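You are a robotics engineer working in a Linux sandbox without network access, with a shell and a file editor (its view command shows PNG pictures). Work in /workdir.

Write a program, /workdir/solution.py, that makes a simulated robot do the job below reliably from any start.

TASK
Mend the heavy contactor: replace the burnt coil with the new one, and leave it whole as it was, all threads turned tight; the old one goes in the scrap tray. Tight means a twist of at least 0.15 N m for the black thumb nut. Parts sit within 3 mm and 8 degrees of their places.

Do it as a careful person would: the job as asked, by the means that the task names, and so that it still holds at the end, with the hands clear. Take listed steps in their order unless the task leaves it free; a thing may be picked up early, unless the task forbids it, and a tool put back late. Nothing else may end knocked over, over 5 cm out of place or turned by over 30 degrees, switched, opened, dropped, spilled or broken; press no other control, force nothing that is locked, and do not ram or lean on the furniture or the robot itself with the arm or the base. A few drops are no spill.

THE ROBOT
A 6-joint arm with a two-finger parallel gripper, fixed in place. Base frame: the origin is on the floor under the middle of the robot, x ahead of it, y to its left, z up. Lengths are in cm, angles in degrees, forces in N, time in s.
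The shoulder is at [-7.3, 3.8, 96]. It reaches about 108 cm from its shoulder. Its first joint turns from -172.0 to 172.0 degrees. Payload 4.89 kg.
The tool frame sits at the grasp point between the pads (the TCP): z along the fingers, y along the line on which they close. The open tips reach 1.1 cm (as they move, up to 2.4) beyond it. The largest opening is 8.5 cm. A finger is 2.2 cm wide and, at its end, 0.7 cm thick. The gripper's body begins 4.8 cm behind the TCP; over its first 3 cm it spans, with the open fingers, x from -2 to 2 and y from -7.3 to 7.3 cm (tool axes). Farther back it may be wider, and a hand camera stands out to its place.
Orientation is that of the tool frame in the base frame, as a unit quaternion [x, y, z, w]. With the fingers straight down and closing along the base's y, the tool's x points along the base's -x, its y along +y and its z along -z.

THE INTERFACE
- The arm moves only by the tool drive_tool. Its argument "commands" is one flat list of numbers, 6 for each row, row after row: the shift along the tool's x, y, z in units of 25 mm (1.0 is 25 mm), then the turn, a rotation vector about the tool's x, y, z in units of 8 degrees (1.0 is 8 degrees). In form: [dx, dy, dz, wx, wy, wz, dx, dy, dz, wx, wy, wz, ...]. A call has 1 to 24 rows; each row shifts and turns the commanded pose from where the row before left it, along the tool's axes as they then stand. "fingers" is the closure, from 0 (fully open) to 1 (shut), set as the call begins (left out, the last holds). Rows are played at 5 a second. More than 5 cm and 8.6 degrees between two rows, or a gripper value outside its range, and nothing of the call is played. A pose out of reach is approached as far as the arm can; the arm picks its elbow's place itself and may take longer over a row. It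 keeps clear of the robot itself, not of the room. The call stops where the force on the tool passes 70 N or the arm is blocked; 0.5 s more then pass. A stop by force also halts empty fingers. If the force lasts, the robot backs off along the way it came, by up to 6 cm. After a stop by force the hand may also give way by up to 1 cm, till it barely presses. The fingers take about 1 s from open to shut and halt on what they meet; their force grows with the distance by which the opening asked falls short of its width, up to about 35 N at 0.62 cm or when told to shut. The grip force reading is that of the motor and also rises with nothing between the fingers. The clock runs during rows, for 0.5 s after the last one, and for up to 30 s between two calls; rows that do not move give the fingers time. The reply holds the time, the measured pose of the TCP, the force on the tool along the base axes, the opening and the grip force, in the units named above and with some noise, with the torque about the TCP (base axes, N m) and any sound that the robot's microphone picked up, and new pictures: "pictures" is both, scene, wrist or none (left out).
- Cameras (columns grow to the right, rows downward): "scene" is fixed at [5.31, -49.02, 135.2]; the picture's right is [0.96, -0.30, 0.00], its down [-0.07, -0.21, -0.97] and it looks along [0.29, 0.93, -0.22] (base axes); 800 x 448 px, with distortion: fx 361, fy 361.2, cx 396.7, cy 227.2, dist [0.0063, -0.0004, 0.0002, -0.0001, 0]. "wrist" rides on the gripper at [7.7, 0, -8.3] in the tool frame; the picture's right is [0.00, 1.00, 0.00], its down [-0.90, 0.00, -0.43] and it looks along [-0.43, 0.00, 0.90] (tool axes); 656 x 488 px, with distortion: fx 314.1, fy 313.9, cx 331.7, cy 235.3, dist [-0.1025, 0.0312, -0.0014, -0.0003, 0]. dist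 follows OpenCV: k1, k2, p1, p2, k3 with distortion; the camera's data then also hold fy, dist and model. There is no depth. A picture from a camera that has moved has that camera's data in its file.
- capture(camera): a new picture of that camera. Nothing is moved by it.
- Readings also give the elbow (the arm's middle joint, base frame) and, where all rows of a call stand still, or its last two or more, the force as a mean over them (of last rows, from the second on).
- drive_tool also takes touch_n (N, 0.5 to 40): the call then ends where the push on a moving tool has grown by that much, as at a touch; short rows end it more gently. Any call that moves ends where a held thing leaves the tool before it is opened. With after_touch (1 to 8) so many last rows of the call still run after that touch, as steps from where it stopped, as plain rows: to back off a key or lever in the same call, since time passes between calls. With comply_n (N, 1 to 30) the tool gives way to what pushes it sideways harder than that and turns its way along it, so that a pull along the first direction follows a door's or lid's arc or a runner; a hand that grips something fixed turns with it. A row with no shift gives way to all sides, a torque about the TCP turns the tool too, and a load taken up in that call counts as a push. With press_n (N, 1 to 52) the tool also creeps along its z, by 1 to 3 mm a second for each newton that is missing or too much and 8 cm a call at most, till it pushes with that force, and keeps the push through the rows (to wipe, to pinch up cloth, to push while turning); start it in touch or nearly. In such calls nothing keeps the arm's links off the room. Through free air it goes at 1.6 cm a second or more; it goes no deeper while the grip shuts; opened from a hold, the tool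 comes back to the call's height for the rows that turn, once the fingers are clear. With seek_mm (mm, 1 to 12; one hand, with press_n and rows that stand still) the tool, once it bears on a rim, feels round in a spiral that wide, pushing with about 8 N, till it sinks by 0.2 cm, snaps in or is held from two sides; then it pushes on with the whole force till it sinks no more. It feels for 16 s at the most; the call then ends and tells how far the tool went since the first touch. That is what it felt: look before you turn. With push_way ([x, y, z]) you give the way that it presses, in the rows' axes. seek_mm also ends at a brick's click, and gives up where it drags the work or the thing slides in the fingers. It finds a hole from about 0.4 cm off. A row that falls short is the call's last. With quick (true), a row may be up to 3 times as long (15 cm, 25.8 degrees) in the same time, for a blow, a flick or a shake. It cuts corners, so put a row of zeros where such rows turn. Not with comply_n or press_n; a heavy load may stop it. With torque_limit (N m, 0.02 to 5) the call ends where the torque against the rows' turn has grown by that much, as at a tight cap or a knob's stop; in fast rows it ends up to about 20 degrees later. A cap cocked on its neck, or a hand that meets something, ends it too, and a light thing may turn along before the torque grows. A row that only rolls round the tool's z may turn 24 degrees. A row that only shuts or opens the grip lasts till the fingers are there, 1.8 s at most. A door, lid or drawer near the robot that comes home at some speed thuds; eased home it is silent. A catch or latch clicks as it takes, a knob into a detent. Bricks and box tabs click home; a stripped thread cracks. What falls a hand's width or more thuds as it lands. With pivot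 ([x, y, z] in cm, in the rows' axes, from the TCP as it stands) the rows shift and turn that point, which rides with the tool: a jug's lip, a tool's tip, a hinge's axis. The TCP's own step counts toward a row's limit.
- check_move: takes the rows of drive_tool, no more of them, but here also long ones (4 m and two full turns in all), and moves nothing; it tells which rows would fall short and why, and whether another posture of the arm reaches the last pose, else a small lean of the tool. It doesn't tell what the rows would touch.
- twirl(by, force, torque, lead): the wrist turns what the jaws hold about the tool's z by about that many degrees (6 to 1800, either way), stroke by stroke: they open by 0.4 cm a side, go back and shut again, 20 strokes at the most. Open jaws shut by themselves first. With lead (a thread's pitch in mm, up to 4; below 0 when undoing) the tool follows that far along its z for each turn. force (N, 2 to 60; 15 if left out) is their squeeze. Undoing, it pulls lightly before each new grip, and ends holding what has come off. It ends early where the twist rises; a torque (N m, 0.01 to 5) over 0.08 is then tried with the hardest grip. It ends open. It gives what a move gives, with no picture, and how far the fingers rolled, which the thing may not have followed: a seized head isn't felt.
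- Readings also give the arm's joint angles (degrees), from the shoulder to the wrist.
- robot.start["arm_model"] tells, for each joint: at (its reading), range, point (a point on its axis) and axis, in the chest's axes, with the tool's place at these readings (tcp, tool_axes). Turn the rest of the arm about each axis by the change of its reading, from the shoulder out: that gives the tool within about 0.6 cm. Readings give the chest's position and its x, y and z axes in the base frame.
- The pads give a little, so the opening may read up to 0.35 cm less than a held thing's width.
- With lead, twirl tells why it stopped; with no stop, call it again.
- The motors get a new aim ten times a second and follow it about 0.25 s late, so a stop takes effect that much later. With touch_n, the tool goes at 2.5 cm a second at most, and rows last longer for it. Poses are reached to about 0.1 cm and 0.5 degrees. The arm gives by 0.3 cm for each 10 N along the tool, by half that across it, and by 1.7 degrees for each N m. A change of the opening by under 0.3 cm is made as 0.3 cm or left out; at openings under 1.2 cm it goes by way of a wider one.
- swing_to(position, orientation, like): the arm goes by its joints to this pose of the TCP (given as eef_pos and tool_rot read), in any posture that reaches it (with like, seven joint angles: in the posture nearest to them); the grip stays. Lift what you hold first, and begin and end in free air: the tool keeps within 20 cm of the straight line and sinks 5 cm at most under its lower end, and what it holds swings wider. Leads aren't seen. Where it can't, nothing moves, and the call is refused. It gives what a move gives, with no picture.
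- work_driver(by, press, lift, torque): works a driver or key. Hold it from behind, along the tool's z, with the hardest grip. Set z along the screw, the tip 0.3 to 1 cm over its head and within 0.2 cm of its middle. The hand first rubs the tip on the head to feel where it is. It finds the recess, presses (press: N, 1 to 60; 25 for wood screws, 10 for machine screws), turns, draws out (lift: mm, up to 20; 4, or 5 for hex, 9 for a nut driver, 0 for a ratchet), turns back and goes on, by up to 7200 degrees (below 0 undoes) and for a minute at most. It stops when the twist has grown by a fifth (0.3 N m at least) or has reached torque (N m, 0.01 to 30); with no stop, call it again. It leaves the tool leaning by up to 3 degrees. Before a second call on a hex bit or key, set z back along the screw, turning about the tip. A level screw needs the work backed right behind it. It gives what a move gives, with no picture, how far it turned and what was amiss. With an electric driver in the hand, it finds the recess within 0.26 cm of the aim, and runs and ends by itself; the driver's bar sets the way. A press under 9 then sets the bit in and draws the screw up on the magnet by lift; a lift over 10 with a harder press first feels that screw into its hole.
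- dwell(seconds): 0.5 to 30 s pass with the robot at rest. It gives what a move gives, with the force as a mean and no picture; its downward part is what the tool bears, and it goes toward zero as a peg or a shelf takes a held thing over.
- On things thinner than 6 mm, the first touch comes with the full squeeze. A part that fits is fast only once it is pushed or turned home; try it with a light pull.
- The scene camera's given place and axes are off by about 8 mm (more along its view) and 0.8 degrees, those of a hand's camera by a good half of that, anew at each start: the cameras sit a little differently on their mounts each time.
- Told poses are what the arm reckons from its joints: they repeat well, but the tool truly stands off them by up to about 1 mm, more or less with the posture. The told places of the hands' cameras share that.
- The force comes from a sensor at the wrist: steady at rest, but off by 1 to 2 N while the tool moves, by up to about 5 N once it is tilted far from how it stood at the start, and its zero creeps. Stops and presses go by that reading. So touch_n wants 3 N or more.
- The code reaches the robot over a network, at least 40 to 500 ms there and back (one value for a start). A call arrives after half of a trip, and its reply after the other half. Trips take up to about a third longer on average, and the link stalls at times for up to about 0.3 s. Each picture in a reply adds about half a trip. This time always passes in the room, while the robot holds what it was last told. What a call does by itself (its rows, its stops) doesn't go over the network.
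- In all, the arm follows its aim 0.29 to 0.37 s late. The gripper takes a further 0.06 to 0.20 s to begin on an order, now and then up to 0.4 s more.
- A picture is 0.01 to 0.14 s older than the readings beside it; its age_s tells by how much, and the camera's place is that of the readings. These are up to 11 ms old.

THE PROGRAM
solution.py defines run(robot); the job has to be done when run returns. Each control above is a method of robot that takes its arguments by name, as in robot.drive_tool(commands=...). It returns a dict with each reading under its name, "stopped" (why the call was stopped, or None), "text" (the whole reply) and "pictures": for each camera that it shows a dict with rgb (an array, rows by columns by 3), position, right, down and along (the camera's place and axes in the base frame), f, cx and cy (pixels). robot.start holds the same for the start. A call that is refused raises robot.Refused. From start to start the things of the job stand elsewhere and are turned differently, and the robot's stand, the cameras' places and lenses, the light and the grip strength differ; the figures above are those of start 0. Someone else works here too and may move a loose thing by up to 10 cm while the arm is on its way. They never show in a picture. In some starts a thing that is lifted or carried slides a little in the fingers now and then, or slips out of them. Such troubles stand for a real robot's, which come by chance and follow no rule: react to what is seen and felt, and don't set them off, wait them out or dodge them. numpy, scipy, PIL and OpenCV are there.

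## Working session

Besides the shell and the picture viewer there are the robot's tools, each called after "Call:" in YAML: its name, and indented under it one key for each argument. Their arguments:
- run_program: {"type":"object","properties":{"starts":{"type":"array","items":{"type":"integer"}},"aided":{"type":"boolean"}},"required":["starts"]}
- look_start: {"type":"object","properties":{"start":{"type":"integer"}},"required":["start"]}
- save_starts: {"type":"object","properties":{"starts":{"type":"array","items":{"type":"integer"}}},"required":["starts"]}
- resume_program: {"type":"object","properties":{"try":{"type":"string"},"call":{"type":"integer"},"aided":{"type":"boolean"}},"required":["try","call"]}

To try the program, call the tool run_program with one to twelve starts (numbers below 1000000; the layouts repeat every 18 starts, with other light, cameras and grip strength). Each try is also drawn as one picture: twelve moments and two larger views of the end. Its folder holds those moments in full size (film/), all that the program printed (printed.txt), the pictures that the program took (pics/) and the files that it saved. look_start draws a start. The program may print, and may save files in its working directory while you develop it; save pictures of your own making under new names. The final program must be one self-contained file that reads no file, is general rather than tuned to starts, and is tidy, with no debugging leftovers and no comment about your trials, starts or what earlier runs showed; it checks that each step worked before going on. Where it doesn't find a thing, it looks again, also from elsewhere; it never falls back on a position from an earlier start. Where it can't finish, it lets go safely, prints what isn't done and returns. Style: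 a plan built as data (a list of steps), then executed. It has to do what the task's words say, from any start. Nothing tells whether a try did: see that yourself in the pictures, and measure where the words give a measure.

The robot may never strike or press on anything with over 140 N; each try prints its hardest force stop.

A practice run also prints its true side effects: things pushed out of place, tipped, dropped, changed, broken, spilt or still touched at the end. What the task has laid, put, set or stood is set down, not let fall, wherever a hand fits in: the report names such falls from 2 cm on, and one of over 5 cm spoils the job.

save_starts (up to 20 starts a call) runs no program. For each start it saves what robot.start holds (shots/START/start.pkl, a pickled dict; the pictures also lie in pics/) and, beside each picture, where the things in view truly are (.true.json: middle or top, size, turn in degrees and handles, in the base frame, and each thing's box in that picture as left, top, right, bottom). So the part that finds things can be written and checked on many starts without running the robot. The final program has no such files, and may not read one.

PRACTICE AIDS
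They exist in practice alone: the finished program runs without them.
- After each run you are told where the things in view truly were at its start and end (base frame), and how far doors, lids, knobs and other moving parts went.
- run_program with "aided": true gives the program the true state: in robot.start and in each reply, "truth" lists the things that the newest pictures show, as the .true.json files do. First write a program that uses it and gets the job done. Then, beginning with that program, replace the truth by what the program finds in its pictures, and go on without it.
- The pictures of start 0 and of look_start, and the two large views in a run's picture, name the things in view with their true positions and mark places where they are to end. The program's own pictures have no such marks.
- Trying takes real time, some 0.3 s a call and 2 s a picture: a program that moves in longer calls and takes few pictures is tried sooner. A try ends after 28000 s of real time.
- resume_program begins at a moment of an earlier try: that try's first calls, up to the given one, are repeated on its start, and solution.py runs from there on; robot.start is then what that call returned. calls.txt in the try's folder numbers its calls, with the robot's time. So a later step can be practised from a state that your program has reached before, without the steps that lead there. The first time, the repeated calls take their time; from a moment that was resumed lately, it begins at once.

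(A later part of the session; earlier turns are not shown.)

```bash
cd /workdir && ls && cat build.sh && wc -l src/*.py
```

```text
__pycache__
brief.sh
build.sh
cal0.py
cal16.npy
cals.pkl
dev.py
fit16.pkl
lib0.py
lib1.py
m0.png
m1.png
m2.png
m3.py
meas.py
meas2.py
old
pics
runs
shots
show.py
solution.py
src
start0
t1.py
t10.py
t11.py
t12.py
t13.py
t14.py
t2.py
t3.py
t4.py
t5.py
t6.py
t7.py
t8.py
t9.py
tl.py
tools.py
v.png
v2.png
#!/bin/bash
# build.sh dev|final
cd /workdir
if [ "$1" = dev ]; then cat src/[a-y]_*.py src/z_dbg.py > solution.py; else cat src/[a-y]_*.py > solution.py; fi
python3 -m py_compile solution.py && wc -l solution.py
  241 src/a_geom.py
  277 src/b_vis.py
  127 src/c_arm.py
  189 src/d_world.py
  228 src/e_plan.py
  355 src/f_job.py
   99 src/z_dbg.py
 1516 total
```

```bash
cd /workdir && cat src/a_geom.py src/b_vis.py
```

```text
"""Replace the burnt coil of the heavy contactor and put the contactor together again.

Everything is found with the wrist camera, by fitting wire models of the parts to the edges in its
pictures. Lengths are in cm, angles in degrees, forces in N. A pose is a 4 x 4 matrix. A part's own
frame has its origin in the middle of its underside, x along its length and z up.
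"""
import collections
import functools
import itertools

import cv2
import numpy as np
from scipy.optimize import least_squares
from scipy.spatial.transform import Rotation

# ---------------------------------------------------------------------------------------- geometry

X, Y, Z = np.eye(3)


def pose(place=(0, 0, 0), yaw=0.0, pitch=0.0, roll=0.0):
    matrix = np.eye(4)
    matrix[:3, :3] = Rotation.from_euler('ZYX', [yaw, pitch, roll], degrees=True).as_matrix()
    matrix[:3, 3] = place
    return matrix


def apply(matrix, points):
    """Points carried by one pose, or by each of a stack of poses."""
    moved = np.asarray(points, float) @ np.swapaxes(matrix[..., :3, :3], -1, -2)
    return moved + (matrix[:3, 3] if matrix.ndim == 2 else matrix[:, None, :3, 3])


def nudged(matrix, change):
    """The pose shifted by change[:3] and turned about its origin by change[3:6], in base axes."""
    change = np.asarray(change, float)
    result = np.broadcast_to(matrix, change.shape[:-1] + (4, 4)).copy()
    result[..., :3, :3] = Rotation.from_rotvec(change[..., 3:6], degrees=True).as_matrix() @ result[..., :3, :3]
    result[..., :3, 3] += change[..., :3]
    return result


def shifted(matrix, shift):
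    return pose(shift) @ matrix


def wrap(angle, period=360.0):
    return (angle + period / 2) % period - period / 2


def heading(vector):
    return float(np.degrees(np.arctan2(vector[1], vector[0])))


def along(angle):
    return np.array([np.cos(np.radians(angle)), np.sin(np.radians(angle)), 0.0])


def tilt(matrix):
    return float(np.degrees(np.arccos(np.clip(matrix[2, 2], -1, 1))))


def grid(*axes):
    return np.array(list(itertools.product(*axes)), float)


def span(reach, step):
    count = int(round(reach / step))
    return np.arange(-count, count + 1) * step


def turn_onto(vector, goal):
    """The smallest turn, as a rotation vector, that brings one unit vector onto another."""
    axis = np.cross(vector, goal)
    sine = np.linalg.norm(axis)
    return axis / max(sine, 1e-9) * np.degrees(np.arctan2(sine, vector @ goal))


def angle_between(first, second):
    return float(np.degrees(np.arccos(np.clip(((first[:3, :3] * second[:3, :3]).sum() - 1) / 2, -1, 1))))


# ------------------------------------------------------------------------------------- wire models

EDGE_STEP = 0.2


class Shape:
    """Boxes (rows of middle and half size) that fill a thing, and samples along its edges.

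    A sample has a place, a direction and the normals of the faces on its two sides. Its tone is
    +1 or -1 where the first face is known to be the brighter or the darker one. A faint sample
    shows only where it lies on the outline.
    """

    def __init__(self, boxes=(), samples=()):
        self.boxes = np.reshape(np.array(boxes, float), (-1, 6))
        self.samples = np.reshape(np.array(samples, float), (-1, 14))
        self.place, self.way, self.face, self.flank = np.split(self.samples[:, :12], 4, axis=1)
        self.tone, self.faint = self.samples[:, 12], self.samples[:, 13] > 0

    def __add__(self, other):
        return Shape(np.vstack([self.boxes, other.boxes]), np.vstack([self.samples, other.samples]))

    def at(self, xs=(0,), ys=(0,), z=0):
        """Copies of the shape at all the given offsets."""
        offsets = grid(xs, ys, [z])
        return Shape([self.boxes + np.pad(offset, (0, 3)) for offset in offsets],
                     [self.samples + np.pad(offset, (0, 11)) for offset in offsets])

    def skin(self, step):
        """Points on the faces of the boxes, at most `step` apart."""
        points = []
        for box in self.boxes:
            lattice = grid(*[np.linspace(-1, 1, int(2 * half / step) + 2) for half in box[3:]])
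            points.append(box[:3] + box[3:] * lattice[np.abs(lattice).max(1) == 1])
        return np.vstack(points)


def line(start, end, face, flank, tone=0, faint=False):
    start, step = np.array(start, float), np.subtract(end, start)
    length = np.linalg.norm(step)
    shares = np.linspace(0, 1, int(length / EDGE_STEP + 1.5))[1:-1]
    return Shape(samples=[[*(start + share * step), *(step / length), *face, *flank, tone, faint] for share in shares])


def rectangle(length, width, z, up=1, tone=0, flat=True):
    ring = [np.array([sx * length / 2, up * sy * width / 2, z]) for sx, sy in ((1, -1), (1, 1), (-1, 1), (-1, -1))]
    sides = [line(a, b, up * Z, up * Z if flat else np.cross(b - a, up * Z) / np.linalg.norm(b - a), tone)
             for a, b in zip(ring, ring[1:] + ring[:1])]
    return sum(sides, Shape())


def circle(radius, z, up=1, tone=0, flat=True):
    count = max(10, int(2 * np.pi * radius / EDGE_STEP * 1.5))
    spokes = [along(360 * i / count) for i in range(count)]
    return Shape(samples=[[*(radius * spoke + z * Z), *np.cross(up * Z, spoke), *(up * Z),
                           *(up * Z if flat else spoke), tone, not flat] for spoke in spokes])


def filler(length, width, bottom, top):
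    return Shape([[0, 0, (bottom + top) / 2, length / 2, width / 2, (top - bottom) / 2]])


def block(length, width, bottom, top, tone=0):
    uprights = [line([x, y, bottom], [x, y, top], np.sign(x) * X, np.sign(y) * Y)
                for x, y in grid((-length / 2, length / 2), (-width / 2, width / 2))]
    return sum(uprights, filler(length, width, bottom, top) + rectangle(length, width, top, 1, tone, False)
               + rectangle(length, width, bottom, -1, 0, False))


def barrel(radius, bottom, top):
    sides = [line(radius * along(a) + bottom * Z, radius * along(a) + top * Z, along(a - 7.5), along(a + 7.5), 0, True)
             for a in range(0, 360, 15)]
    core = [filler(a * radius, b * radius, bottom, top) for a, b in ((1.9, 0.6), (1.4, 1.4), (0.6, 1.9))]
    return sum(sides + core, Shape())


def post(radius, bottom, top):
    return barrel(radius, bottom, top) + circle(radius, top, flat=False) + circle(radius, bottom, -1, flat=False)


STUDS, PEGS, POLES = (-5.1, 5.1), (-2.0, 2.0), (-2.6, 0.0, 2.6)

BASE = (block(15.5, 9.1, 0, 0.8) + circle(0.32, 0.8).at((-7.06, 7.06), (-3.82, 3.82))
        + block(11.95, 5.9, 0.8, 1.8) + block(1.82, 5.53, 1.8, 7).at((-5.07, 5.07))
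        + (filler(0.58, 0.58, 1.8, 7) + rectangle(0.58, 0.58, 7)).at((-3.8, 3.8), (-2.45, 2.45))
        + filler(1.5, 1.9, 1.8, 4.4) + rectangle(1.25, 1.63, 4.54, tone=1)
        + (filler(0.8, 2, 1.8, 4.54) + rectangle(0.8, 2, 4.54, tone=1)).at((-3.54, 3.54))
        + barrel(0.28, 7, 12).at(STUDS))
COIL = (block(5.78, 4.58, 0, 0.2) + filler(5.6, 4.4, 0.2, 2.6) + block(5.78, 4.58, 2.6, 2.8)
        + rectangle(1.65, 2.05, 2.8, tone=-1) + rectangle(1.65, 2.05, 0, -1, -1) + filler(0.8, 0.8, 2.8, 3.5).at(PEGS))
SPRING = (barrel(0.7, 0, 2.2) + circle(0.72, 2.16, tone=1) + circle(0.56, 2.16, tone=-1)
          + circle(0.72, 0.04, -1, 1) + circle(0.56, 0.04, -1, -1))
CARRIER = (block(7.85, 1.9, 0, 1.5) + block(7.95, 3.96, 1.5, 2.55, -1)
           + (filler(1.22, 3.6, 2.55, 2.8) + rectangle(1.22, 3.6, 2.8, tone=1)
              + circle(0.35, 2.92).at(ys=(-1.3, 1.3))).at(POLES))
HEAD = (block(11.95, 5.55, 0, 2.4, 1) + rectangle(1.75, 2.35, 2.4, tone=-1).at(POLES)
        + circle(0.43, 2.4, tone=-1).at(POLES, (-2.15, 2.15)) + circle(0.34, 2.4, tone=-1).at(STUDS))
COVER = (block(11.92, 2.92, 0, 1.4) + circle(0.33, 1.4, tone=-1).at(STUDS)
         + rectangle(0.17, 1.95, 1.4, tone=-1).at((-0.75, -0.25, 0.25, 0.75)).at(POLES))
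NUT = post(0.7, 0, 0.42) + post(1.16, 0.42, 1.41) + circle(0.3, 1.41) + circle(0.3, 0, -1)
TRAY = (filler(11.9, 9.9, 0, 0.4) + filler(0.22, 9.9, 0, 2.55).at((-5.84, 5.84))
        + filler(11.9, 0.22, 0, 2.55).at(ys=(-4.85, 4.85))
        + Shape(samples=block(11.9, 9.92, 0, 2.55).samples) + rectangle(11.47, 9.48, 2.55))
WHOLE = BASE + COIL.at(z=1.8) + HEAD.at(z=7) + COVER.at(z=9.4) + NUT.at(STUDS, z=10.8)
WRIST = filler(7.4, 7.4, -20, -8) + filler(4.5, 4.6, -12, -8.8).at([4.3]) + filler(4.2, 4.6, -11.5, -7.2).at([8.6])


def tip_reach(opening):
    """How far the finger tips stand out beyond the TCP at this opening."""
    return np.sqrt(5.7 ** 2 - (opening / 2 - 0.55) ** 2) - 3.27


def hand_shape(opening):
    """The fingers, their linkage and the gripper's body, in the tool frame."""
    tip, side = tip_reach(opening), opening / 2
    swing = np.arcsin((side - 0.55) / 5.7) + 0.98
    pin, elbow = np.array([side + 2.55, tip - 5.1]), np.array([3.06 + 3.18 * np.sin(swing), 3.18 * np.cos(swing) - 8.35])
    links = [filler(2.8, 1.5, z - 0.75, z + 0.75).at(ys=(-y, y)) for y, z in np.linspace(pin, elbow, 5)]
    return sum(links, filler(2.3, 0.8, tip - 3.8, tip).at(ys=(-side - 0.4, side + 0.4))
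               + filler(2.0, 1.4, tip - 4.0, tip - 1.9).at(ys=(-side - 0.7, side + 0.7))
               + filler(3.9, 2.4, tip - 7.0, tip - 3.7).at(ys=(-side - 0.9, side + 0.9))
               + filler(4.0, 2 * side + 5.0, -8.0, -4.8) + filler(2.8, 2 * elbow[0], -9.0, elbow[1]))


@functools.lru_cache(None)
def hand_points(opening):
    """Points on the hand, wrist and camera in the tool frame, and the room that each should have."""
    points = np.vstack([hand_shape(opening).skin(1.0), WRIST.skin(1.5)])
    return points, np.interp(tip_reach(opening) - points[:, 2], [0, 2, 4], [0.18, 0.25, 0.8])


def gaps(points, things):
    """Each point's distance from the nearest of the things, given as (shape, pose); below 0 inside."""
    gap = np.full(len(points), 5.0)
    for shape, where in things:
        local = apply(np.linalg.inv(where), points)
        near = np.flatnonzero((np.abs(local) < (np.abs(shape.boxes[:, :3]) + shape.boxes[:, 3:]).max(0) + 5).all(1))
        beyond = np.abs(local[near, None] - shape.boxes[:, :3]) - shape.boxes[:, 3:]
        distance = np.linalg.norm(np.maximum(beyond, 0), axis=2) + np.minimum(beyond.max(2), 0)
        gap[near] = np.minimum(gap[near], distance.min(1))
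    return gap


def blocked(points, eye, things):
    """Which points are hidden from the eye by any of the things, given as (shape, pose)."""
    hidden = np.zeros(len(points), bool)
    for shape, where in things:
        back = np.linalg.inv(where)
        start = apply(back, eye)
        rays = apply(back, points) - start
        rays *= 1 - 0.08 / np.linalg.norm(rays, axis=1, keepdims=True)
        rays[np.abs(rays) < 1e-9] = 1e-9
        middle = (shape.boxes[:, None, :3] - start) / rays
        half = (shape.boxes[:, None, 3:] - 0.005) / np.abs(rays)
        enter, leave = (middle - half).max(-1), (middle + half).min(-1)
        hidden |= ((enter < leave) & (enter < 1) & (leave > 0)).any(0)
    return hidden


# ------------------------------------------------------------------------------------------ vision

CAMERA_PLACE = (7.7, 0, -8.3)


class View:
    """A wrist picture. `mount` is the camera's shared, slowly learnt offset from its told place."""

    def __init__(self, picture, tool, opening, mount):
        self.lens, self.tool, self.mount = picture, tool, mount
        self.hand = (hand_shape(opening), tool)
        axes = np.array([picture['right'], picture['down'], picture['along']]).T
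        self.told = pose(apply(tool, CAMERA_PLACE))
        self.told[:3, :3] = Rotation.from_matrix(axes).as_matrix()
        self.rgb = cv2.GaussianBlur(np.asarray(picture['rgb'], np.float32), (0, 0), 0.6)
        self.height, self.width = self.rgb.shape[:2]

    def camera(self, mount=None):
        return self.told @ nudged(np.eye(4), self.mount if mount is None else mount)

    def eye(self):
        return self.camera()[:3, 3]

    def project(self, points, mount=None):
        camera, lens = self.camera(mount), self.lens
        local = (points - camera[:3, 3]) @ camera[:3, :3]
        x, y = np.moveaxis(np.clip(local[..., :2] / np.maximum(local[..., 2:], 1e-3), -2, 2), -1, 0)
        k1, k2, p1, p2, k3 = lens['dist']
        r2 = x * x + y * y
        gain = 1 + r2 * (k1 + r2 * (k2 + r2 * k3))
        return np.stack([lens['f'] * (x * gain + 2 * p1 * x * y + p2 * (r2 + 2 * x * x)) + lens['cx'],
                         lens['fy'] * (y * gain + 2 * p2 * x * y + p1 * (r2 + 2 * y * y)) + lens['cy']], -1)

    def holds(self, pixels, margin=4):
        return ((pixels > margin) & (pixels < [self.width - margin, self.height - margin])).all(-1)

    def sees(self, points, things):
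        return self.holds(self.project(points)) & ~blocked(points, self.eye(), [self.hand, *things])

    def facing(self, shape, where):
        """The indices of the shape's edge samples that are turned toward the camera."""
        sight = apply(np.linalg.inv(where), self.eye()) - shape.place
        face, flank = (sight * shape.face).sum(1) > 0, (sight * shape.flank).sum(1) > 0
        return np.flatnonzero(np.where(shape.faint, face != flank, face | flank))

    def shown(self, shape, where, others):
        """The indices of the shape's edge samples that this view shows."""
        index = self.facing(shape, where)
        return index[self.sees(apply(where, shape.place[index]), [(shape, where), *others])]

    def edge_distances(self, known=()):
        """For each of eight directions, each pixel's distance to an edge that runs that way.
        Edges that lie on the known things are left out."""
        scale = 100 / np.sqrt(self.rgb.mean(2, keepdims=True) + 30)
        gx, gy = (cv2.Sobel(self.rgb, cv2.CV_32F, *order, scale=0.125) * scale for order in ((1, 0), (0, 1)))
        angle = np.arctan2(2 * (gx * gy).sum(2), (gx * gx - gy * gy).sum(2)) / 2
        strength = np.sqrt((gx * gx + gy * gy).sum(2))
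        slopes = np.int16(strength * np.cos(angle)), np.int16(strength * np.sin(angle))
        edges = cv2.Canny(*slopes, 110, 170, L2gradient=True)
        for shape, where in known:
            index = self.shown(shape, where, [thing for thing in known if thing[1] is not where])
            ends = shape.place[index] + np.multiply.outer([-EDGE_STEP, EDGE_STEP], shape.way[index])
            cv2.polylines(edges, np.int32(self.project(apply(where, ends)) + 0.5).swapaxes(0, 1).copy(), False, 0, 3)
        runs = [(edges > 0) & (np.abs(wrap(np.degrees(angle) - 22.5 * i, 180)) < 22) for i in range(8)]
        return np.array([cv2.distanceTransform(np.uint8(~run), cv2.DIST_L2, 3) for run in runs])

    def match(self, shape, poses, distances, slack):
        """How well the shape's edges match the picture's at each of the poses, to within `slack` cm."""
        sight = np.einsum('pi,pij->pj', self.eye() - poses[:, :3, 3], poses[:, :3, :3])
        face, flank = (sight @ normal.T > (normal * shape.place).sum(1) for normal in (shape.face, shape.flank))
        pixels = self.project(apply(poses, shape.place))
        way = self.project(apply(poses, shape.place + 0.01 * shape.way)) - pixels
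        counts = np.where(shape.faint, face != flank, face | flank) & self.holds(pixels)
        column, row = np.moveaxis(np.int32(pixels + 0.5) * counts[..., None], -1, 0)
        normal = np.int32(np.round(np.arctan2(way[..., 0], -way[..., 1]) * 8 / np.pi))
        reach = slack * self.lens['f'] / np.linalg.norm(sight, axis=1, keepdims=True)
        near, across = (np.exp(-(distances[(normal + k) % 8, row, column] / reach) ** 2) for k in (0, 4))
        return ((near - 0.4 * across) * counts).sum(1) / (counts.sum(1) + 0.06 * len(shape.place))

    def ray(self, pixels):
        lens = self.lens
        matrix = np.array([[lens['f'], 0, lens['cx']], [0, lens['fy'], lens['cy']], [0, 0, 1]], float)
        flat = cv2.undistortPoints(np.float64(pixels)[:, None], matrix, np.float64(lens['dist']))
        return np.pad(flat[:, 0], ((0, 0), (0, 1)), constant_values=1) @ self.camera()[:3, :3].T

    def dark_spots(self, count):
        """Pixels in the middle of the most marked dark round spots of about a thumb nut's size."""
        grey = np.log(self.rgb.max(2) + 30)
        depth = cv2.GaussianBlur(grey, (0, 0), 13) - cv2.GaussianBlur(cv2.medianBlur(grey, 5), (0, 0), 5.5)
        rows, columns = np.nonzero(depth >= cv2.dilate(depth, np.ones((13, 13))))
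        best = np.argsort(-depth[rows, columns])[:count]
        return np.stack([columns[best], rows[best]], 1)

    def find_edges(self, shape, where, others, reach):
        """For each shown sample: the nearest strong edge across it, within `reach` pixels."""
        index = self.shown(shape, where, others)
        pixels = self.project(apply(where, shape.place[index]))
        way = self.project(apply(where, shape.place[index] + 0.01 * shape.way[index])) - pixels
        way /= np.linalg.norm(way, axis=1, keepdims=True) + 1e-9
        inward = np.stack([way[:, 1], -way[:, 0]], 1)
        if not len(index):
            return index, pixels, inward, np.zeros(0)
        steps = span(reach + 1, 0.5)
        across = pixels[:, None] + steps[:, None] * inward[:, None]
        profile = sum(sample(self.rgb, across + slide * way[:, None]) for slide in (-1.2, 0, 1.2)) / 3
        slope = profile[:, 2:] - profile[:, :-2]
        strength = np.linalg.norm(slope, axis=2) / np.sqrt(profile[:, 1:-1].mean(2) + 30)
        strength *= shape.tone[index, None] * slope.sum(2) >= 0
        before, here, after = strength[:, :-2], strength[:, 1:-1], strength[:, 2:]
        merit = np.minimum(here, 2.0) * (here >= before) * (here > after) * np.exp(-(steps[2:-2] / reach) ** 2)
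        best = np.arange(len(index)), merit.argmax(1)
        bend = np.minimum(before[best] - 2 * here[best] + after[best], -1e-6)
        offset = steps[2:-2][best[1]] + 0.25 * np.clip((before[best] - after[best]) / bend, -1, 1)
        weight = np.clip((here[best] - 0.5) / 1.0, 0, 1) * (merit[best] > 0)
        return index, pixels + offset[:, None] * inward, inward, weight


def sample(image, pixels):
    return cv2.remap(image, pixels.astype(np.float32), None, cv2.INTER_LINEAR, borderMode=cv2.BORDER_REPLICATE)


def refine(shape, where, views, others, freedom, reaches=(5, 3, 2, 1.5)):
    """Fit the pose to the edges. `freedom` gives the spread allowed to each of the six changes of
    the pose; six more entries let the camera's mount change too."""
    freedom = np.array(freedom, float)
    mount = views[0].mount
    start_mount, free = mount.copy(), np.flatnonzero(freedom)
    change = np.zeros(12)
    for reach in reaches:
        found = [view.find_edges(shape, nudged(where, change[:6]), others, reach) for view in views]

        def misfit(values):
            change[free] = values * freedom[free]
            points = apply(nudged(where, change[:6]), shape.place)
            misses = [((view.project(points[index], start_mount + change[6:]) - edge) * inward).sum(1) * weight
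                      for view, (index, edge, inward, weight) in zip(views, found)]
            return np.concatenate([*misses, 0.3 * values])

        misfit(least_squares(misfit, change[free] / freedom[free], loss='cauchy', f_scale=reach / 3, max_nfev=8).x)
        mount[:] = start_mount + change[6:]
    return nudged(where, change[:6])


def agreement(shape, where, views, others):
    """The share of the shown edge samples that have an edge right under them, and their number."""
    hits = []
    for view in views:
        index, edge, inward, weight = view.find_edges(shape, where, others, 2)
        misses = ((view.project(apply(where, shape.place[index])) - edge) * inward).sum(1)
        hits.append(np.minimum(2 * weight, 1) * np.exp(-(misses / 1.3) ** 4))
    hits = np.concatenate(hits)
    return hits.sum() / max(len(hits), 1), len(hits)


def shows_blue(points, views, things):
    """Whether a fair share of the points that the views show is blue."""
    colours = np.vstack([sample(view.rgb, view.project(points)[None])[0, view.sees(points, things)] for view in views])
    return (colours[:, 2] + 10 > 1.4 * (colours[:, 0] + 10)).sum() > 0.03 * len(colours)


class Matcher:
    """Rates poses of a shape by those edges in some views that the known things do not explain."""

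    def __init__(self, shape, views, known):
        self.samples = np.random.default_rng(0).permutation(shape.samples)
        self.maps = [(view, view.edge_distances(known)) for view in views]

    def score(self, poses, slack, detail=240):
        shape = Shape(samples=self.samples[:detail])
        return np.concatenate([sum(view.match(shape, stack, distances, slack) for view, distances in self.maps)
                               for stack in np.array_split(poses, len(poses) // 500 + 1)])

    def best(self, poses, slack, count=1):
        """The best of the poses that differ from each other."""
        if len(poses) > 8000:
            poses = poses[np.argsort(-self.score(poses, 1.3 * slack, 60))[:max(8000, len(poses) // 25)]]
        scores, chosen = self.score(poses, slack), []
        for _ in range(count):
            chosen.append(poses[scores.argmax()])
            change = np.abs(poses - chosen[-1])
            scores[(change[:, :3, 3].max(1) < 1.2) & (change[:, :3, :3].max((1, 2)) < 0.3)] = -9
        return chosen

    def improve(self, poses, length):
        """Each of the poses after a random search around it, shifted and turned in all ways."""
        random = np.random.default_rng(0)
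        for slack in (0.4, 0.4, 0.3, 0.3, 0.2, 0.2, 0.14):
            changes = random.normal(size=(100, 6)) * np.linspace(0, slack, 100)[:, None]
            trials = np.array([nudged(where, changes * np.repeat([1, 8 + 60 / length], 3)) for where in poses])
            scores = self.score(trials.reshape(-1, 4, 4), slack).reshape(len(poses), -1)
            poses = trials[np.arange(len(poses)), scores.argmax(1)]
        return poses


def find_contactor(view):
    """The pose of the whole contactor in a picture from afar, or None. Its two nuts give the guesses."""
    rays = view.ray(view.dark_spots(70))
    rays /= -rays[:, 2:]
    guesses = []
    for a, b in itertools.combinations(rays, 2):
        depth = (STUDS[1] - STUDS[0]) / np.linalg.norm(a - b)
        if 22 < depth < 48:
            guesses.append(pose(view.eye() + depth * (a + b) / 2 - 11.5 * Z, heading(a - b)))
    if not guesses:
        return None
    changes = grid(span(0.5, 0.5), span(0.5, 0.5), span(1.0, 1.0), [0], [0], span(3, 3))
    starts = Matcher(WHOLE, [view], []).best(np.concatenate([nudged(guess, changes) for guess in guesses]), 0.4, 6)
    fits = [refine(WHOLE, start, [view], [], [1, 1, 1, 0, 0, 4]) for start in starts]
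    marks = [agreement(WHOLE, fit, [view], [])[0] for fit in fits]
    return fits[np.argmax(marks)] if max(marks) > 0.62 else None


def calibrate(rough, views):
    """The contactor's pose and the camera's mount, from views of it from all sides."""
    poses = nudged(rough, grid(span(2, 0.25), span(2, 0.25), span(1.5, 0.75), [0], [0], [0]))
    fits = [refine(WHOLE, Matcher(WHOLE, [view], []).best(poses, 0.25)[0], [view], [], [1, 1, 1, 0, 0, 2])
            for view in views]
    system = np.vstack([np.hstack([np.eye(3), -view.told[:3, :3]]) for view in views] + [0.05 * np.eye(6)[3:]])
    solved = np.linalg.lstsq(system, np.concatenate([fit[:3, 3] for fit in fits] + [np.zeros(3)]), rcond=None)[0]
    views[0].mount[:3] += solved[3:]
    where = shifted(fits[0], solved[:3] - fits[0][:3, 3])
    return refine(WHOLE, where, views, [], [1, 1, 0, 0, 0, 2] + [0.5] * 6, (6, 4, 3, 2, 1.5))


class BenchMap:
    """Maps of the bench top around the contactor, laid out in the contactor's frame."""

    CELL, CORNER, COUNT = 0.5, np.array([-50.0, -28.0]), (201, 113)

    def __init__(self, frame):
        self.frame = frame
        self.cells = np.pad(self.CORNER + self.CELL * grid(*map(range, self.COUNT)), ((0, 0), (0, 1)))
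        self.to_rim = np.zeros(self.COUNT, np.float32)
        self.backdrop = np.zeros(self.COUNT, np.float32)

    def learn(self, views, things):
        """See how far each cell is from the rim of the bare wood. Whatever stands behind that, such as
        the leaflet, counts as a steep slope."""
        points = apply(self.frame, self.cells)
        gap = gaps(points + 0.3 * Z, things)
        bare = gap < 2
        for view in views:
            shown = view.sees(points, things)
            colour = np.log(sample(cv2.GaussianBlur(view.rgb, (0, 0), 1.5), view.project(points)[None])[0] + 8)
            red, green, blue = (colour - np.median(colour[shown & (gap > 2) & (gap < 5)], axis=0)).T
            bare |= shown & (abs(red - green) < 0.06) & (abs(green - blue - 0.03) < 0.09) & (abs(green + 0.15) < 0.5)
        self.to_rim = self.depth_within(bare)
        standing = np.uint8(~bare & (self.cells[:, 1] > 5)).reshape(self.COUNT)
        standing = cv2.morphologyEx(standing, cv2.MORPH_OPEN, np.ones((8, 8)))
        self.backdrop = np.clip(self.depth_within(standing) / 0.15, 0, 28)

    def depth_within(self, mask):
        mask = np.uint8(mask).reshape(self.COUNT)
        inside, outside = (cv2.distanceTransform(part, cv2.DIST_L2, 5) for part in (mask, 1 - mask))
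        return self.CELL * (inside - outside)

    def heights(self, things):
        """A map of how high the things stand over the bench."""
        signs, back = grid(*[(-1, 1)] * 3), np.linalg.inv(self.frame)
        boxes = [apply(back @ where, box[:3] + signs * box[3:]) for shape, where in things for box in shape.boxes]
        layer = np.zeros(self.COUNT, np.float32)
        for corners in sorted(boxes, key=lambda corners: corners[:, 2].max()):
            outline = np.int32(np.round((corners[:, :2] - self.CORNER) / self.CELL))
            cv2.fillConvexPoly(layer, cv2.convexHull(outline[:, ::-1].copy()), float(corners[:, 2].max()))
        return layer

    def read(self, layer, points):
        """A layer's values under points given in the base frame."""
        local = (points - self.frame[:3, 3]) @ self.frame[:3, :2]
        index = np.clip(np.int32((local - self.CORNER) / self.CELL + 0.5), 0, np.array(self.COUNT) - 1)
        return np.reshape(layer, self.COUNT)[index[..., 0], index[..., 1]]

    def lift_needed(self, layer, points):
        """How far each set of points has to rise to lie on the layer; below 0 if it is above it."""
        return (self.read(layer, points) + self.frame[2, 3] - points[..., 2]).max(-1)
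```

```bash
cd /workdir && cat src/c_arm.py src/d_world.py
```

```text
# --------------------------------------------------------------------------------------------- arm

FULL_OPENING = 8.5

Posture = collections.namedtuple('Posture', 'first last spare joints')


class Unfinished(Exception):
    """The job cannot go on."""


def pointing_down(place, yaw, pitch=0.0):
    """A tool pose with the fingers down and the camera looking along `yaw`; `pitch` lowers the camera."""
    return pose(place, yaw, 180 - pitch)


def lean_and_yaw(tool):
    """A tool pose as a turn about the vertical and then a lean (a level rotation vector)."""
    lean = turn_onto(-Z, tool[:3, 2])
    return lean, heading(Rotation.from_rotvec(-lean, degrees=True).apply(-tool[:3, 0]))


def closure(opening):
    return float(np.clip(1 - opening / FULL_OPENING, 0, 1))


def thinned(path, step):
    """The fewest of the poses, the last among them, that lie at most `step` and 8 degrees apart."""
    kept = [path[0]]
    for before, tool in zip(path, path[1:]):
        if np.linalg.norm(tool[:3, 3] - kept[-1][:3, 3]) > step or angle_between(tool, kept[-1]) > 8.2:
            kept.append(before)
    return kept + [path[-1]]


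def nearest_on(path, place):
    """The pose along the path that lies nearest to the place."""
    between = [shifted(a, share * (b - a)[:3, 3]) for a, b in zip(path, path[1:]) for share in np.linspace(0, 1, 26)]
    return min(between, key=lambda tool: np.linalg.norm(tool[:3, 3] - place))


class Arm:
    """Drives the tool along lists of poses and keeps track of the pose last commanded."""

    def __init__(self, robot):
        self.robot, self.mount = robot, np.zeros(6)
        model = robot.start['arm_model']
        points, axes = np.array(model['point']), np.array(model['axis'])
        self.shoulder = points[0] + robot.start['chest position']
        self.stretch = sum(np.linalg.norm(np.cross(points[a] - points[b], axes[1])) for a, b in ((1, 3), (3, 4)))
        self.side_offset = (points[6] - points[0]) @ axes[1]
        self.wrist_length = abs((points[6] - points[4]) @ axes[5])
        self.tool_length = abs((model['tcp'] - points[5]) @ axes[6])
        self.note(robot.start)
        self.aim = self.tool

    def note(self, reply):
        self.reply, self.opening = reply, reply['gripper_width']
        self.tool = pose(reply['eef_pos'])
        self.tool[:3, :3] = Rotation.from_quat(reply['tool_rot']).as_matrix()

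    def posture(self, tool):
        """For a tool pose: the first and last joints' angles, the reach to spare, and the wrist's three joints."""
        outer = tool[:3, 3] - self.tool_length * tool[:3, 2]
        out = outer - self.shoulder
        first = heading(out) - np.degrees(np.arcsin(min(1, self.side_offset / np.hypot(*out[:2]))))
        link = np.cross(tool[:3, 2], along(first + 90))
        link /= np.linalg.norm(link)
        inner = outer - self.wrist_length * link
        spare = self.stretch - np.hypot((inner - self.shoulder) @ along(first), inner[2] - self.shoulder[2])
        joints = np.array([outer, inner, inner - self.side_offset * along(first + 90)])
        return Posture(first, heading([-link @ tool[:3, 0], link @ tool[:3, 1]]), spare, joints)

    def glide(self, start, end, step=4.0, turn_step=8.0):
        """Poses from start to end, turning the way that the last joint's range allows."""
        (lean, yaw), (end_lean, end_yaw) = lean_and_yaw(start), lean_and_yaw(end)
        before, after = self.posture(start), self.posture(end)
        turn = after.first - after.last - before.first + before.last
        turn += wrap(end_yaw - yaw - turn)
        shift, tip = end[:3, 3] - start[:3, 3], end_lean - lean
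        count = int(max(np.linalg.norm(shift) / step, (abs(turn) + np.linalg.norm(tip)) / turn_step)) + 1
        shares = np.arange(1, count + 1)[:, None] / count
        turned = nudged(pointing_down(start[:3, 3], yaw), shares * [*shift, 0, 0, turn])
        return list(nudged(turned, np.pad(lean + shares * tip, ((0, 0), (3, 0)))))

    def follow(self, path, look=False, **options):
        """Drive through the poses; tells whether the tool got to the last one."""
        path = [self.aim, *path] + [path[-1]] * (2 if look else 0)
        changes = [np.linalg.inv(a) @ b for a, b in zip(path, path[1:])]
        rows = [[*(c[:3, 3] / 2.5), *(Rotation.from_matrix(c[:3, :3]).as_rotvec(degrees=True) / 8)] for c in changes]
        for first in range(0, len(rows), 24):
            pictures = 'wrist' if look and first + 24 >= len(rows) else 'none'
            commands = np.ravel(rows[first:first + 24]).tolist()
            self.note(self.robot.drive_tool(commands=commands, pictures=pictures, **options))
            if self.reply['stopped']:
                break
        error = self.tool[:3, 3] - path[-1][:3, 3]
        if self.reply['stopped'] or np.linalg.norm(error) > 1.0 or angle_between(self.tool, path[-1]) > 5:
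            on_path = "row's line" in (self.reply['stopped'] or '')
            self.aim = nearest_on(path, self.tool[:3, 3]) if on_path else self.tool
            return False
        self.aim = path[-1]
        if look and np.linalg.norm(self.reply['wrist_force']) < 4:
            twist = Rotation.from_matrix(self.tool[:3, :3] @ self.aim[:3, :3].T).as_rotvec(degrees=True)
            self.aim = nudged(self.aim, 0.2 * np.concatenate([error, twist]))
        return True

    def move(self, end, step=4.0, **options):
        return self.follow(self.glide(self.aim, end, step), **options)

    def rise(self, height, step=2.0, **options):
        return self.move(shifted(self.aim, height * Z), step, **options)

    def set_fingers(self, opening):
        self.note(self.robot.drive_tool(commands=[0.0] * 6, fingers=closure(opening)))

    def twirl(self, **options):
        self.note(self.robot.twirl(**options))
        self.aim = self.tool

    def view(self):
        """The view that came with the last reply, or else a new one."""
        if 'wrist' not in (self.reply.get('pictures') or {}):
            self.note(self.robot.drive_tool(commands=[0.0] * 6, pictures='wrist'))
        return View(self.reply['pictures']['wrist'], self.tool, self.opening, self.mount)


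# ------------------------------------------------------------------------------------------- parts

NUT_START = 0.6         # how far above its seat a nut rests on the start of the thread
TRAY_FLOOR = 0.4
SEEN = 0.55             # share of a model's edges that must be found in a picture

# Ways in which a part can lie on the bench, as (pitch, roll).
UPRIGHT = [(0, 0)]
ANY_FACE = UPRIGHT + [(0, 180), (0, 90), (0, -90), (90, 0), (-90, 0)]


class Part:
    """A loose thing. `seat` is its place in the contactor; `turns` leave it looking the same."""

    def __init__(self, shape, size, seat=None, turns=(0,), attitudes=ANY_FACE, blue=None):
        self.shape, self.size, self.seat = shape, np.array(size), seat
        self.turns, self.attitudes, self.blue = turns, attitudes, blue
        self.round = len(turns) > 2
        self.skin = shape.skin(0.7)
        self.pose = self.last_pose = None
        self.doubtful = False

    def middle(self, where):
        return apply(where, self.size[2] / 2 * Z)

    def bottom(self, where):
        return apply(where, self.skin)[:, 2].min()

    def spins(self, where):
        """Whether a turn about the vertical leaves the part looking the same."""
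        return self.round and abs(where[2, 2]) > 0.97

    def placed(self, where):
        self.pose, self.doubtful = where, False
        self.last_pose = self.last_pose if where is None else where


def make_parts():
    any_turn = range(0, 360, 45)
    return {
        'left nut': Part(NUT, (2.4, 2.4, 1.4), (STUDS[0], 0, 10.8), any_turn, ANY_FACE[:4]),
        'right nut': Part(NUT, (2.4, 2.4, 1.4), (STUDS[1], 0, 10.8), any_turn, ANY_FACE[:4]),
        'arc cover': Part(COVER, (12, 3, 1.4), (0, 0, 9.4)),
        'terminal head': Part(HEAD, (12, 5.6, 2.4), (0, 0, 7.0)),
        'magnet carrier': Part(CARRIER, (8, 4, 2.8), (0, 0, 5.4), attitudes=ANY_FACE + [(0, 55), (0, -55)]),
        'left spring': Part(SPRING, (1.5, 1.5, 2.2), (PEGS[0], 0, 4.6), any_turn, UPRIGHT + [(0, 90)]),
        'right spring': Part(SPRING, (1.5, 1.5, 2.2), (PEGS[1], 0, 4.6), any_turn, UPRIGHT + [(0, 90)]),
        'burnt coil': Part(COIL, (5.8, 4.6, 2.8), (0, 0, 1.8), (0, 180), blue=False),
        'new coil': Part(COIL, (5.8, 4.6, 2.8), (0, 0, 1.8), (0, 180), blue=True),
        'scrap tray': Part(TRAY, (12, 10, 2.6), None, (0, 180), UPRIGHT),
    }


class World:
    """What is known of the contactor, the bench and the parts, and how pictures add to it."""

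    def __init__(self):
        self.parts = make_parts()
        self.tray = self.parts['scrap tray']
        self.frame = self.bench = None

    def things(self, *but):
        placed = [part for part in self.parts.values() if part.pose is not None and part not in but]
        return [(BASE, self.frame)] + [(part.shape, part.pose) for part in placed]

    def level(self):
        return self.frame[2, 3]

    def over(self, place, yaw):
        return self.frame @ pointing_down(place, yaw)

    def seat(self, part):
        return self.frame @ pose(part.seat)

    def is_seated(self, part, where):
        if part.seat is None or where is None:
            return False
        error = np.linalg.inv(self.seat(part)) @ where
        rise = 0.25 + (NUT_START if part.shape is NUT else 0)
        return (np.hypot(*error[:2, 3]) < 0.3 and -0.3 < error[2, 3] < rise and tilt(error) < 6
                and (part.round or abs(wrap(heading(error[:, 0]), 180)) < 6))

    def has_arrived(self, part, goal):
        if goal == 'seat' or part.pose is None:
            return self.is_seated(part, part.pose)
        height, skin = part.bottom(part.pose) - self.level(), apply(part.pose, part.skin)
        if goal == 'tray':
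            inside = np.abs(apply(np.linalg.inv(self.tray.pose), skin)[:, :2]) < self.tray.size[:2] / 2
            return inside.all() and height < TRAY_FLOOR + 0.4 and tilt(part.pose) < 8
        return tilt(part.pose) < 5 and height < 0.25 and gaps(skin, self.things(part)).min() > 0.9

    def review(self, view, held):
        """Mark as doubtful the parts that the view should show but does not."""
        for part in self.parts.values():
            if part.pose is not None and np.linalg.norm(part.pose[:3, 3] - view.eye()) < 32:
                share, count = agreement(part.shape, part.pose, [view], self.things(part) + held)
                part.doubtful |= share < 0.25 and count > 0.6 * len(view.facing(part.shape, part.pose))

    def fit_level(self, part, guess, views, reach):
        """The part's best pose near the guess, at the same height and tilt, and its share of edges found."""
        others, turn = self.things(part), 0 if part.spins(guess) else 1
        poses = nudged(guess, grid(span(reach, 0.15), span(reach, 0.15), [0], [0], [0], span(turn * 6 * reach, 2)))
        fits = [refine(part.shape, start, views, others, [0.3, 0.3, 0, 0, 0, 2 * turn], (4, 2.5, 1.5))
                for start in [guess] + Matcher(part.shape, views, others).best(poses, 0.15)]
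        return max(((fit, agreement(part.shape, fit, views, others)[0]) for fit in fits), key=lambda pair: pair[1])

    def confirm(self, part, view, guess, reach, enough=SEEN):
        """Take the part's pose from the view if it is near the guess; tells whether it is."""
        where, share = self.fit_level(part, guess, [view], reach)
        part.placed(where if share > enough else None)
        return share > enough

    def let_down(self, part, poses, ground):
        """The poses moved up or down until the part lies on the ground."""
        points = np.random.default_rng(0).permutation(part.skin)[:100]
        points = np.vstack([points, part.shape.skin(99)[:24]])
        poses[:, 2, 3] += np.concatenate([self.bench.lift_needed(ground, apply(stack, points))
                                          for stack in np.array_split(poses, len(poses) // 2000 + 1)])
        return poses

    def candidates(self, part, centre, radius, attitudes):
        """Poses in which the part could lie around the centre: flat on a face, or askew on other things."""
        heights = self.bench.heights(self.things(part))
        ground = cv2.morphologyEx(heights, cv2.MORPH_OPEN, np.ones((3, 3)))
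        cells = apply(self.frame, self.bench.cells)
        wanted = np.linalg.norm((cells - centre)[:, :2], axis=1) < radius
        cells = cells[wanted & (part.round | (self.bench.cells % 1 == 0).all(1))]
        turned = [pose(yaw=yaw) @ pose((0, 0, 0), 0, *attitude) for attitude in attitudes
                  for yaw in ([0] if part.spins(pose((0, 0, 0), 0, *attitude)) else np.arange(0, 180, 7.5 * (1 + part.round)))]
        poses = np.tile(turned, (len(cells), 1, 1))
        poses[:, :3, 3] = np.repeat(cells, len(turned), axis=0)
        poses = [self.let_down(part, poses, ground)]
        cells = cells[self.bench.read(cv2.dilate(heights, np.ones((2 * int(part.size[0]) + 1,) * 2)), cells) > 0]
        if len(attitudes) > 1 and len(cells):
            random, count = np.random.default_rng(0), int(np.clip(60 * len(cells), 8000, 20000))
            for layer, spread in itertools.product((ground, heights), (15, 90)):
                places = random.choice(cells, count) + random.uniform(-0.5, 0.5, (count, 3))
                changes = np.hstack([places, random.normal(0, spread, (count, 3)) * [1, 1, 1.5]])
                poses.append(self.let_down(part, nudged(pose(yaw=heading(self.frame[:, 0])), changes), layer))
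        return np.concatenate(poses)

    def settled(self, part, where):
        """The pose of rest that this one comes close to, on the part's seat or flat on something, or None."""
        if part.shape is SPRING and tilt(where) > 90:
            where = where @ pose(part.size[2] * Z, roll=180)
        up = where[2, :3]
        if part.round and abs(up[2]) < 0.7:
            upward = up * [1, 1, 0] / np.hypot(*up[:2])
        else:
            upward = np.sign(up) * (np.abs(up) == np.abs(up).max())
        turn = turn_onto(where[:3, :3] @ upward, Z)
        flat = nudged(where, [0, 0, 0, *turn])
        flat = shifted(flat, part.middle(where) - part.middle(flat))
        levels = [0, TRAY_FLOOR, 0.8] + ([part.seat[2]] if part.seat else [])
        drop = min((part.bottom(flat) - self.level() - level for level in levels), key=abs)
        return shifted(flat, -drop * Z) if np.linalg.norm(turn) < 2 + 24 / part.size[0] and abs(drop) < 0.3 else None

    def is_plausible(self, part, where, views):
        """Whether the part can be there: borne by something, not mistaken for its twin, of the right colour."""
        others, skin = self.things(part), apply(where, part.skin)
        height = skin[:, 2].min() - self.level()
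        twins = [part.middle(other) for shape, other in others if shape is part.shape]
        return (height > -0.3 and min(height, gaps(skin, others).min()) < 0.35
                and all(np.linalg.norm(twin - part.middle(where)) > 0.8 * part.size.min() for twin in twins)
                and part.blue in (None, shows_blue(skin, views, others + [(part.shape, where)])))

    def locate(self, part, views, centre, radius, attitudes):
        """The likeliest poses of the part around the centre, each with its share of edges found, best first."""
        others = self.things(part)
        matcher = Matcher(part.shape, views, others)
        starts = matcher.best(self.candidates(part, centre, radius, attitudes), 0.3 if part.round else 0.5, 24)
        improved = matcher.improve(starts, part.size[0])
        starts = matcher.best(improved, 0.14, 6) + starts[:2] + [part.last_pose] * (part.last_pose is not None)
        if len(attitudes) > 1:
            starts += [start @ pose(part.size[2] * Z, roll=180) for start in starts[:2]]
        rated = []
        for start in starts:
            fits = [refine(part.shape, start, views, others, [0.3] * 3 + [5] * 3, (4, 2.5, 1.5))]
            flat = self.settled(part, fits[0])
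            if flat is not None:
                turn = 0 if part.spins(flat) else 2
                fits.append(refine(part.shape, flat, views, others, [0.3, 0.3, 0, 0, 0, turn], (3, 1.5)))
            for fit, bonus in zip(fits, (0, 0.07)):
                share, count = agreement(part.shape, fit, views, others)
                if count > 15 * len(views) and share > 0.3 and self.is_plausible(part, fit, views):
                    rated.append(((share + bonus - 0.3) * np.sqrt(count), fit, share))
        return [(fit, share) for _, fit, share in sorted(rated, key=lambda entry: -entry[0])]
```

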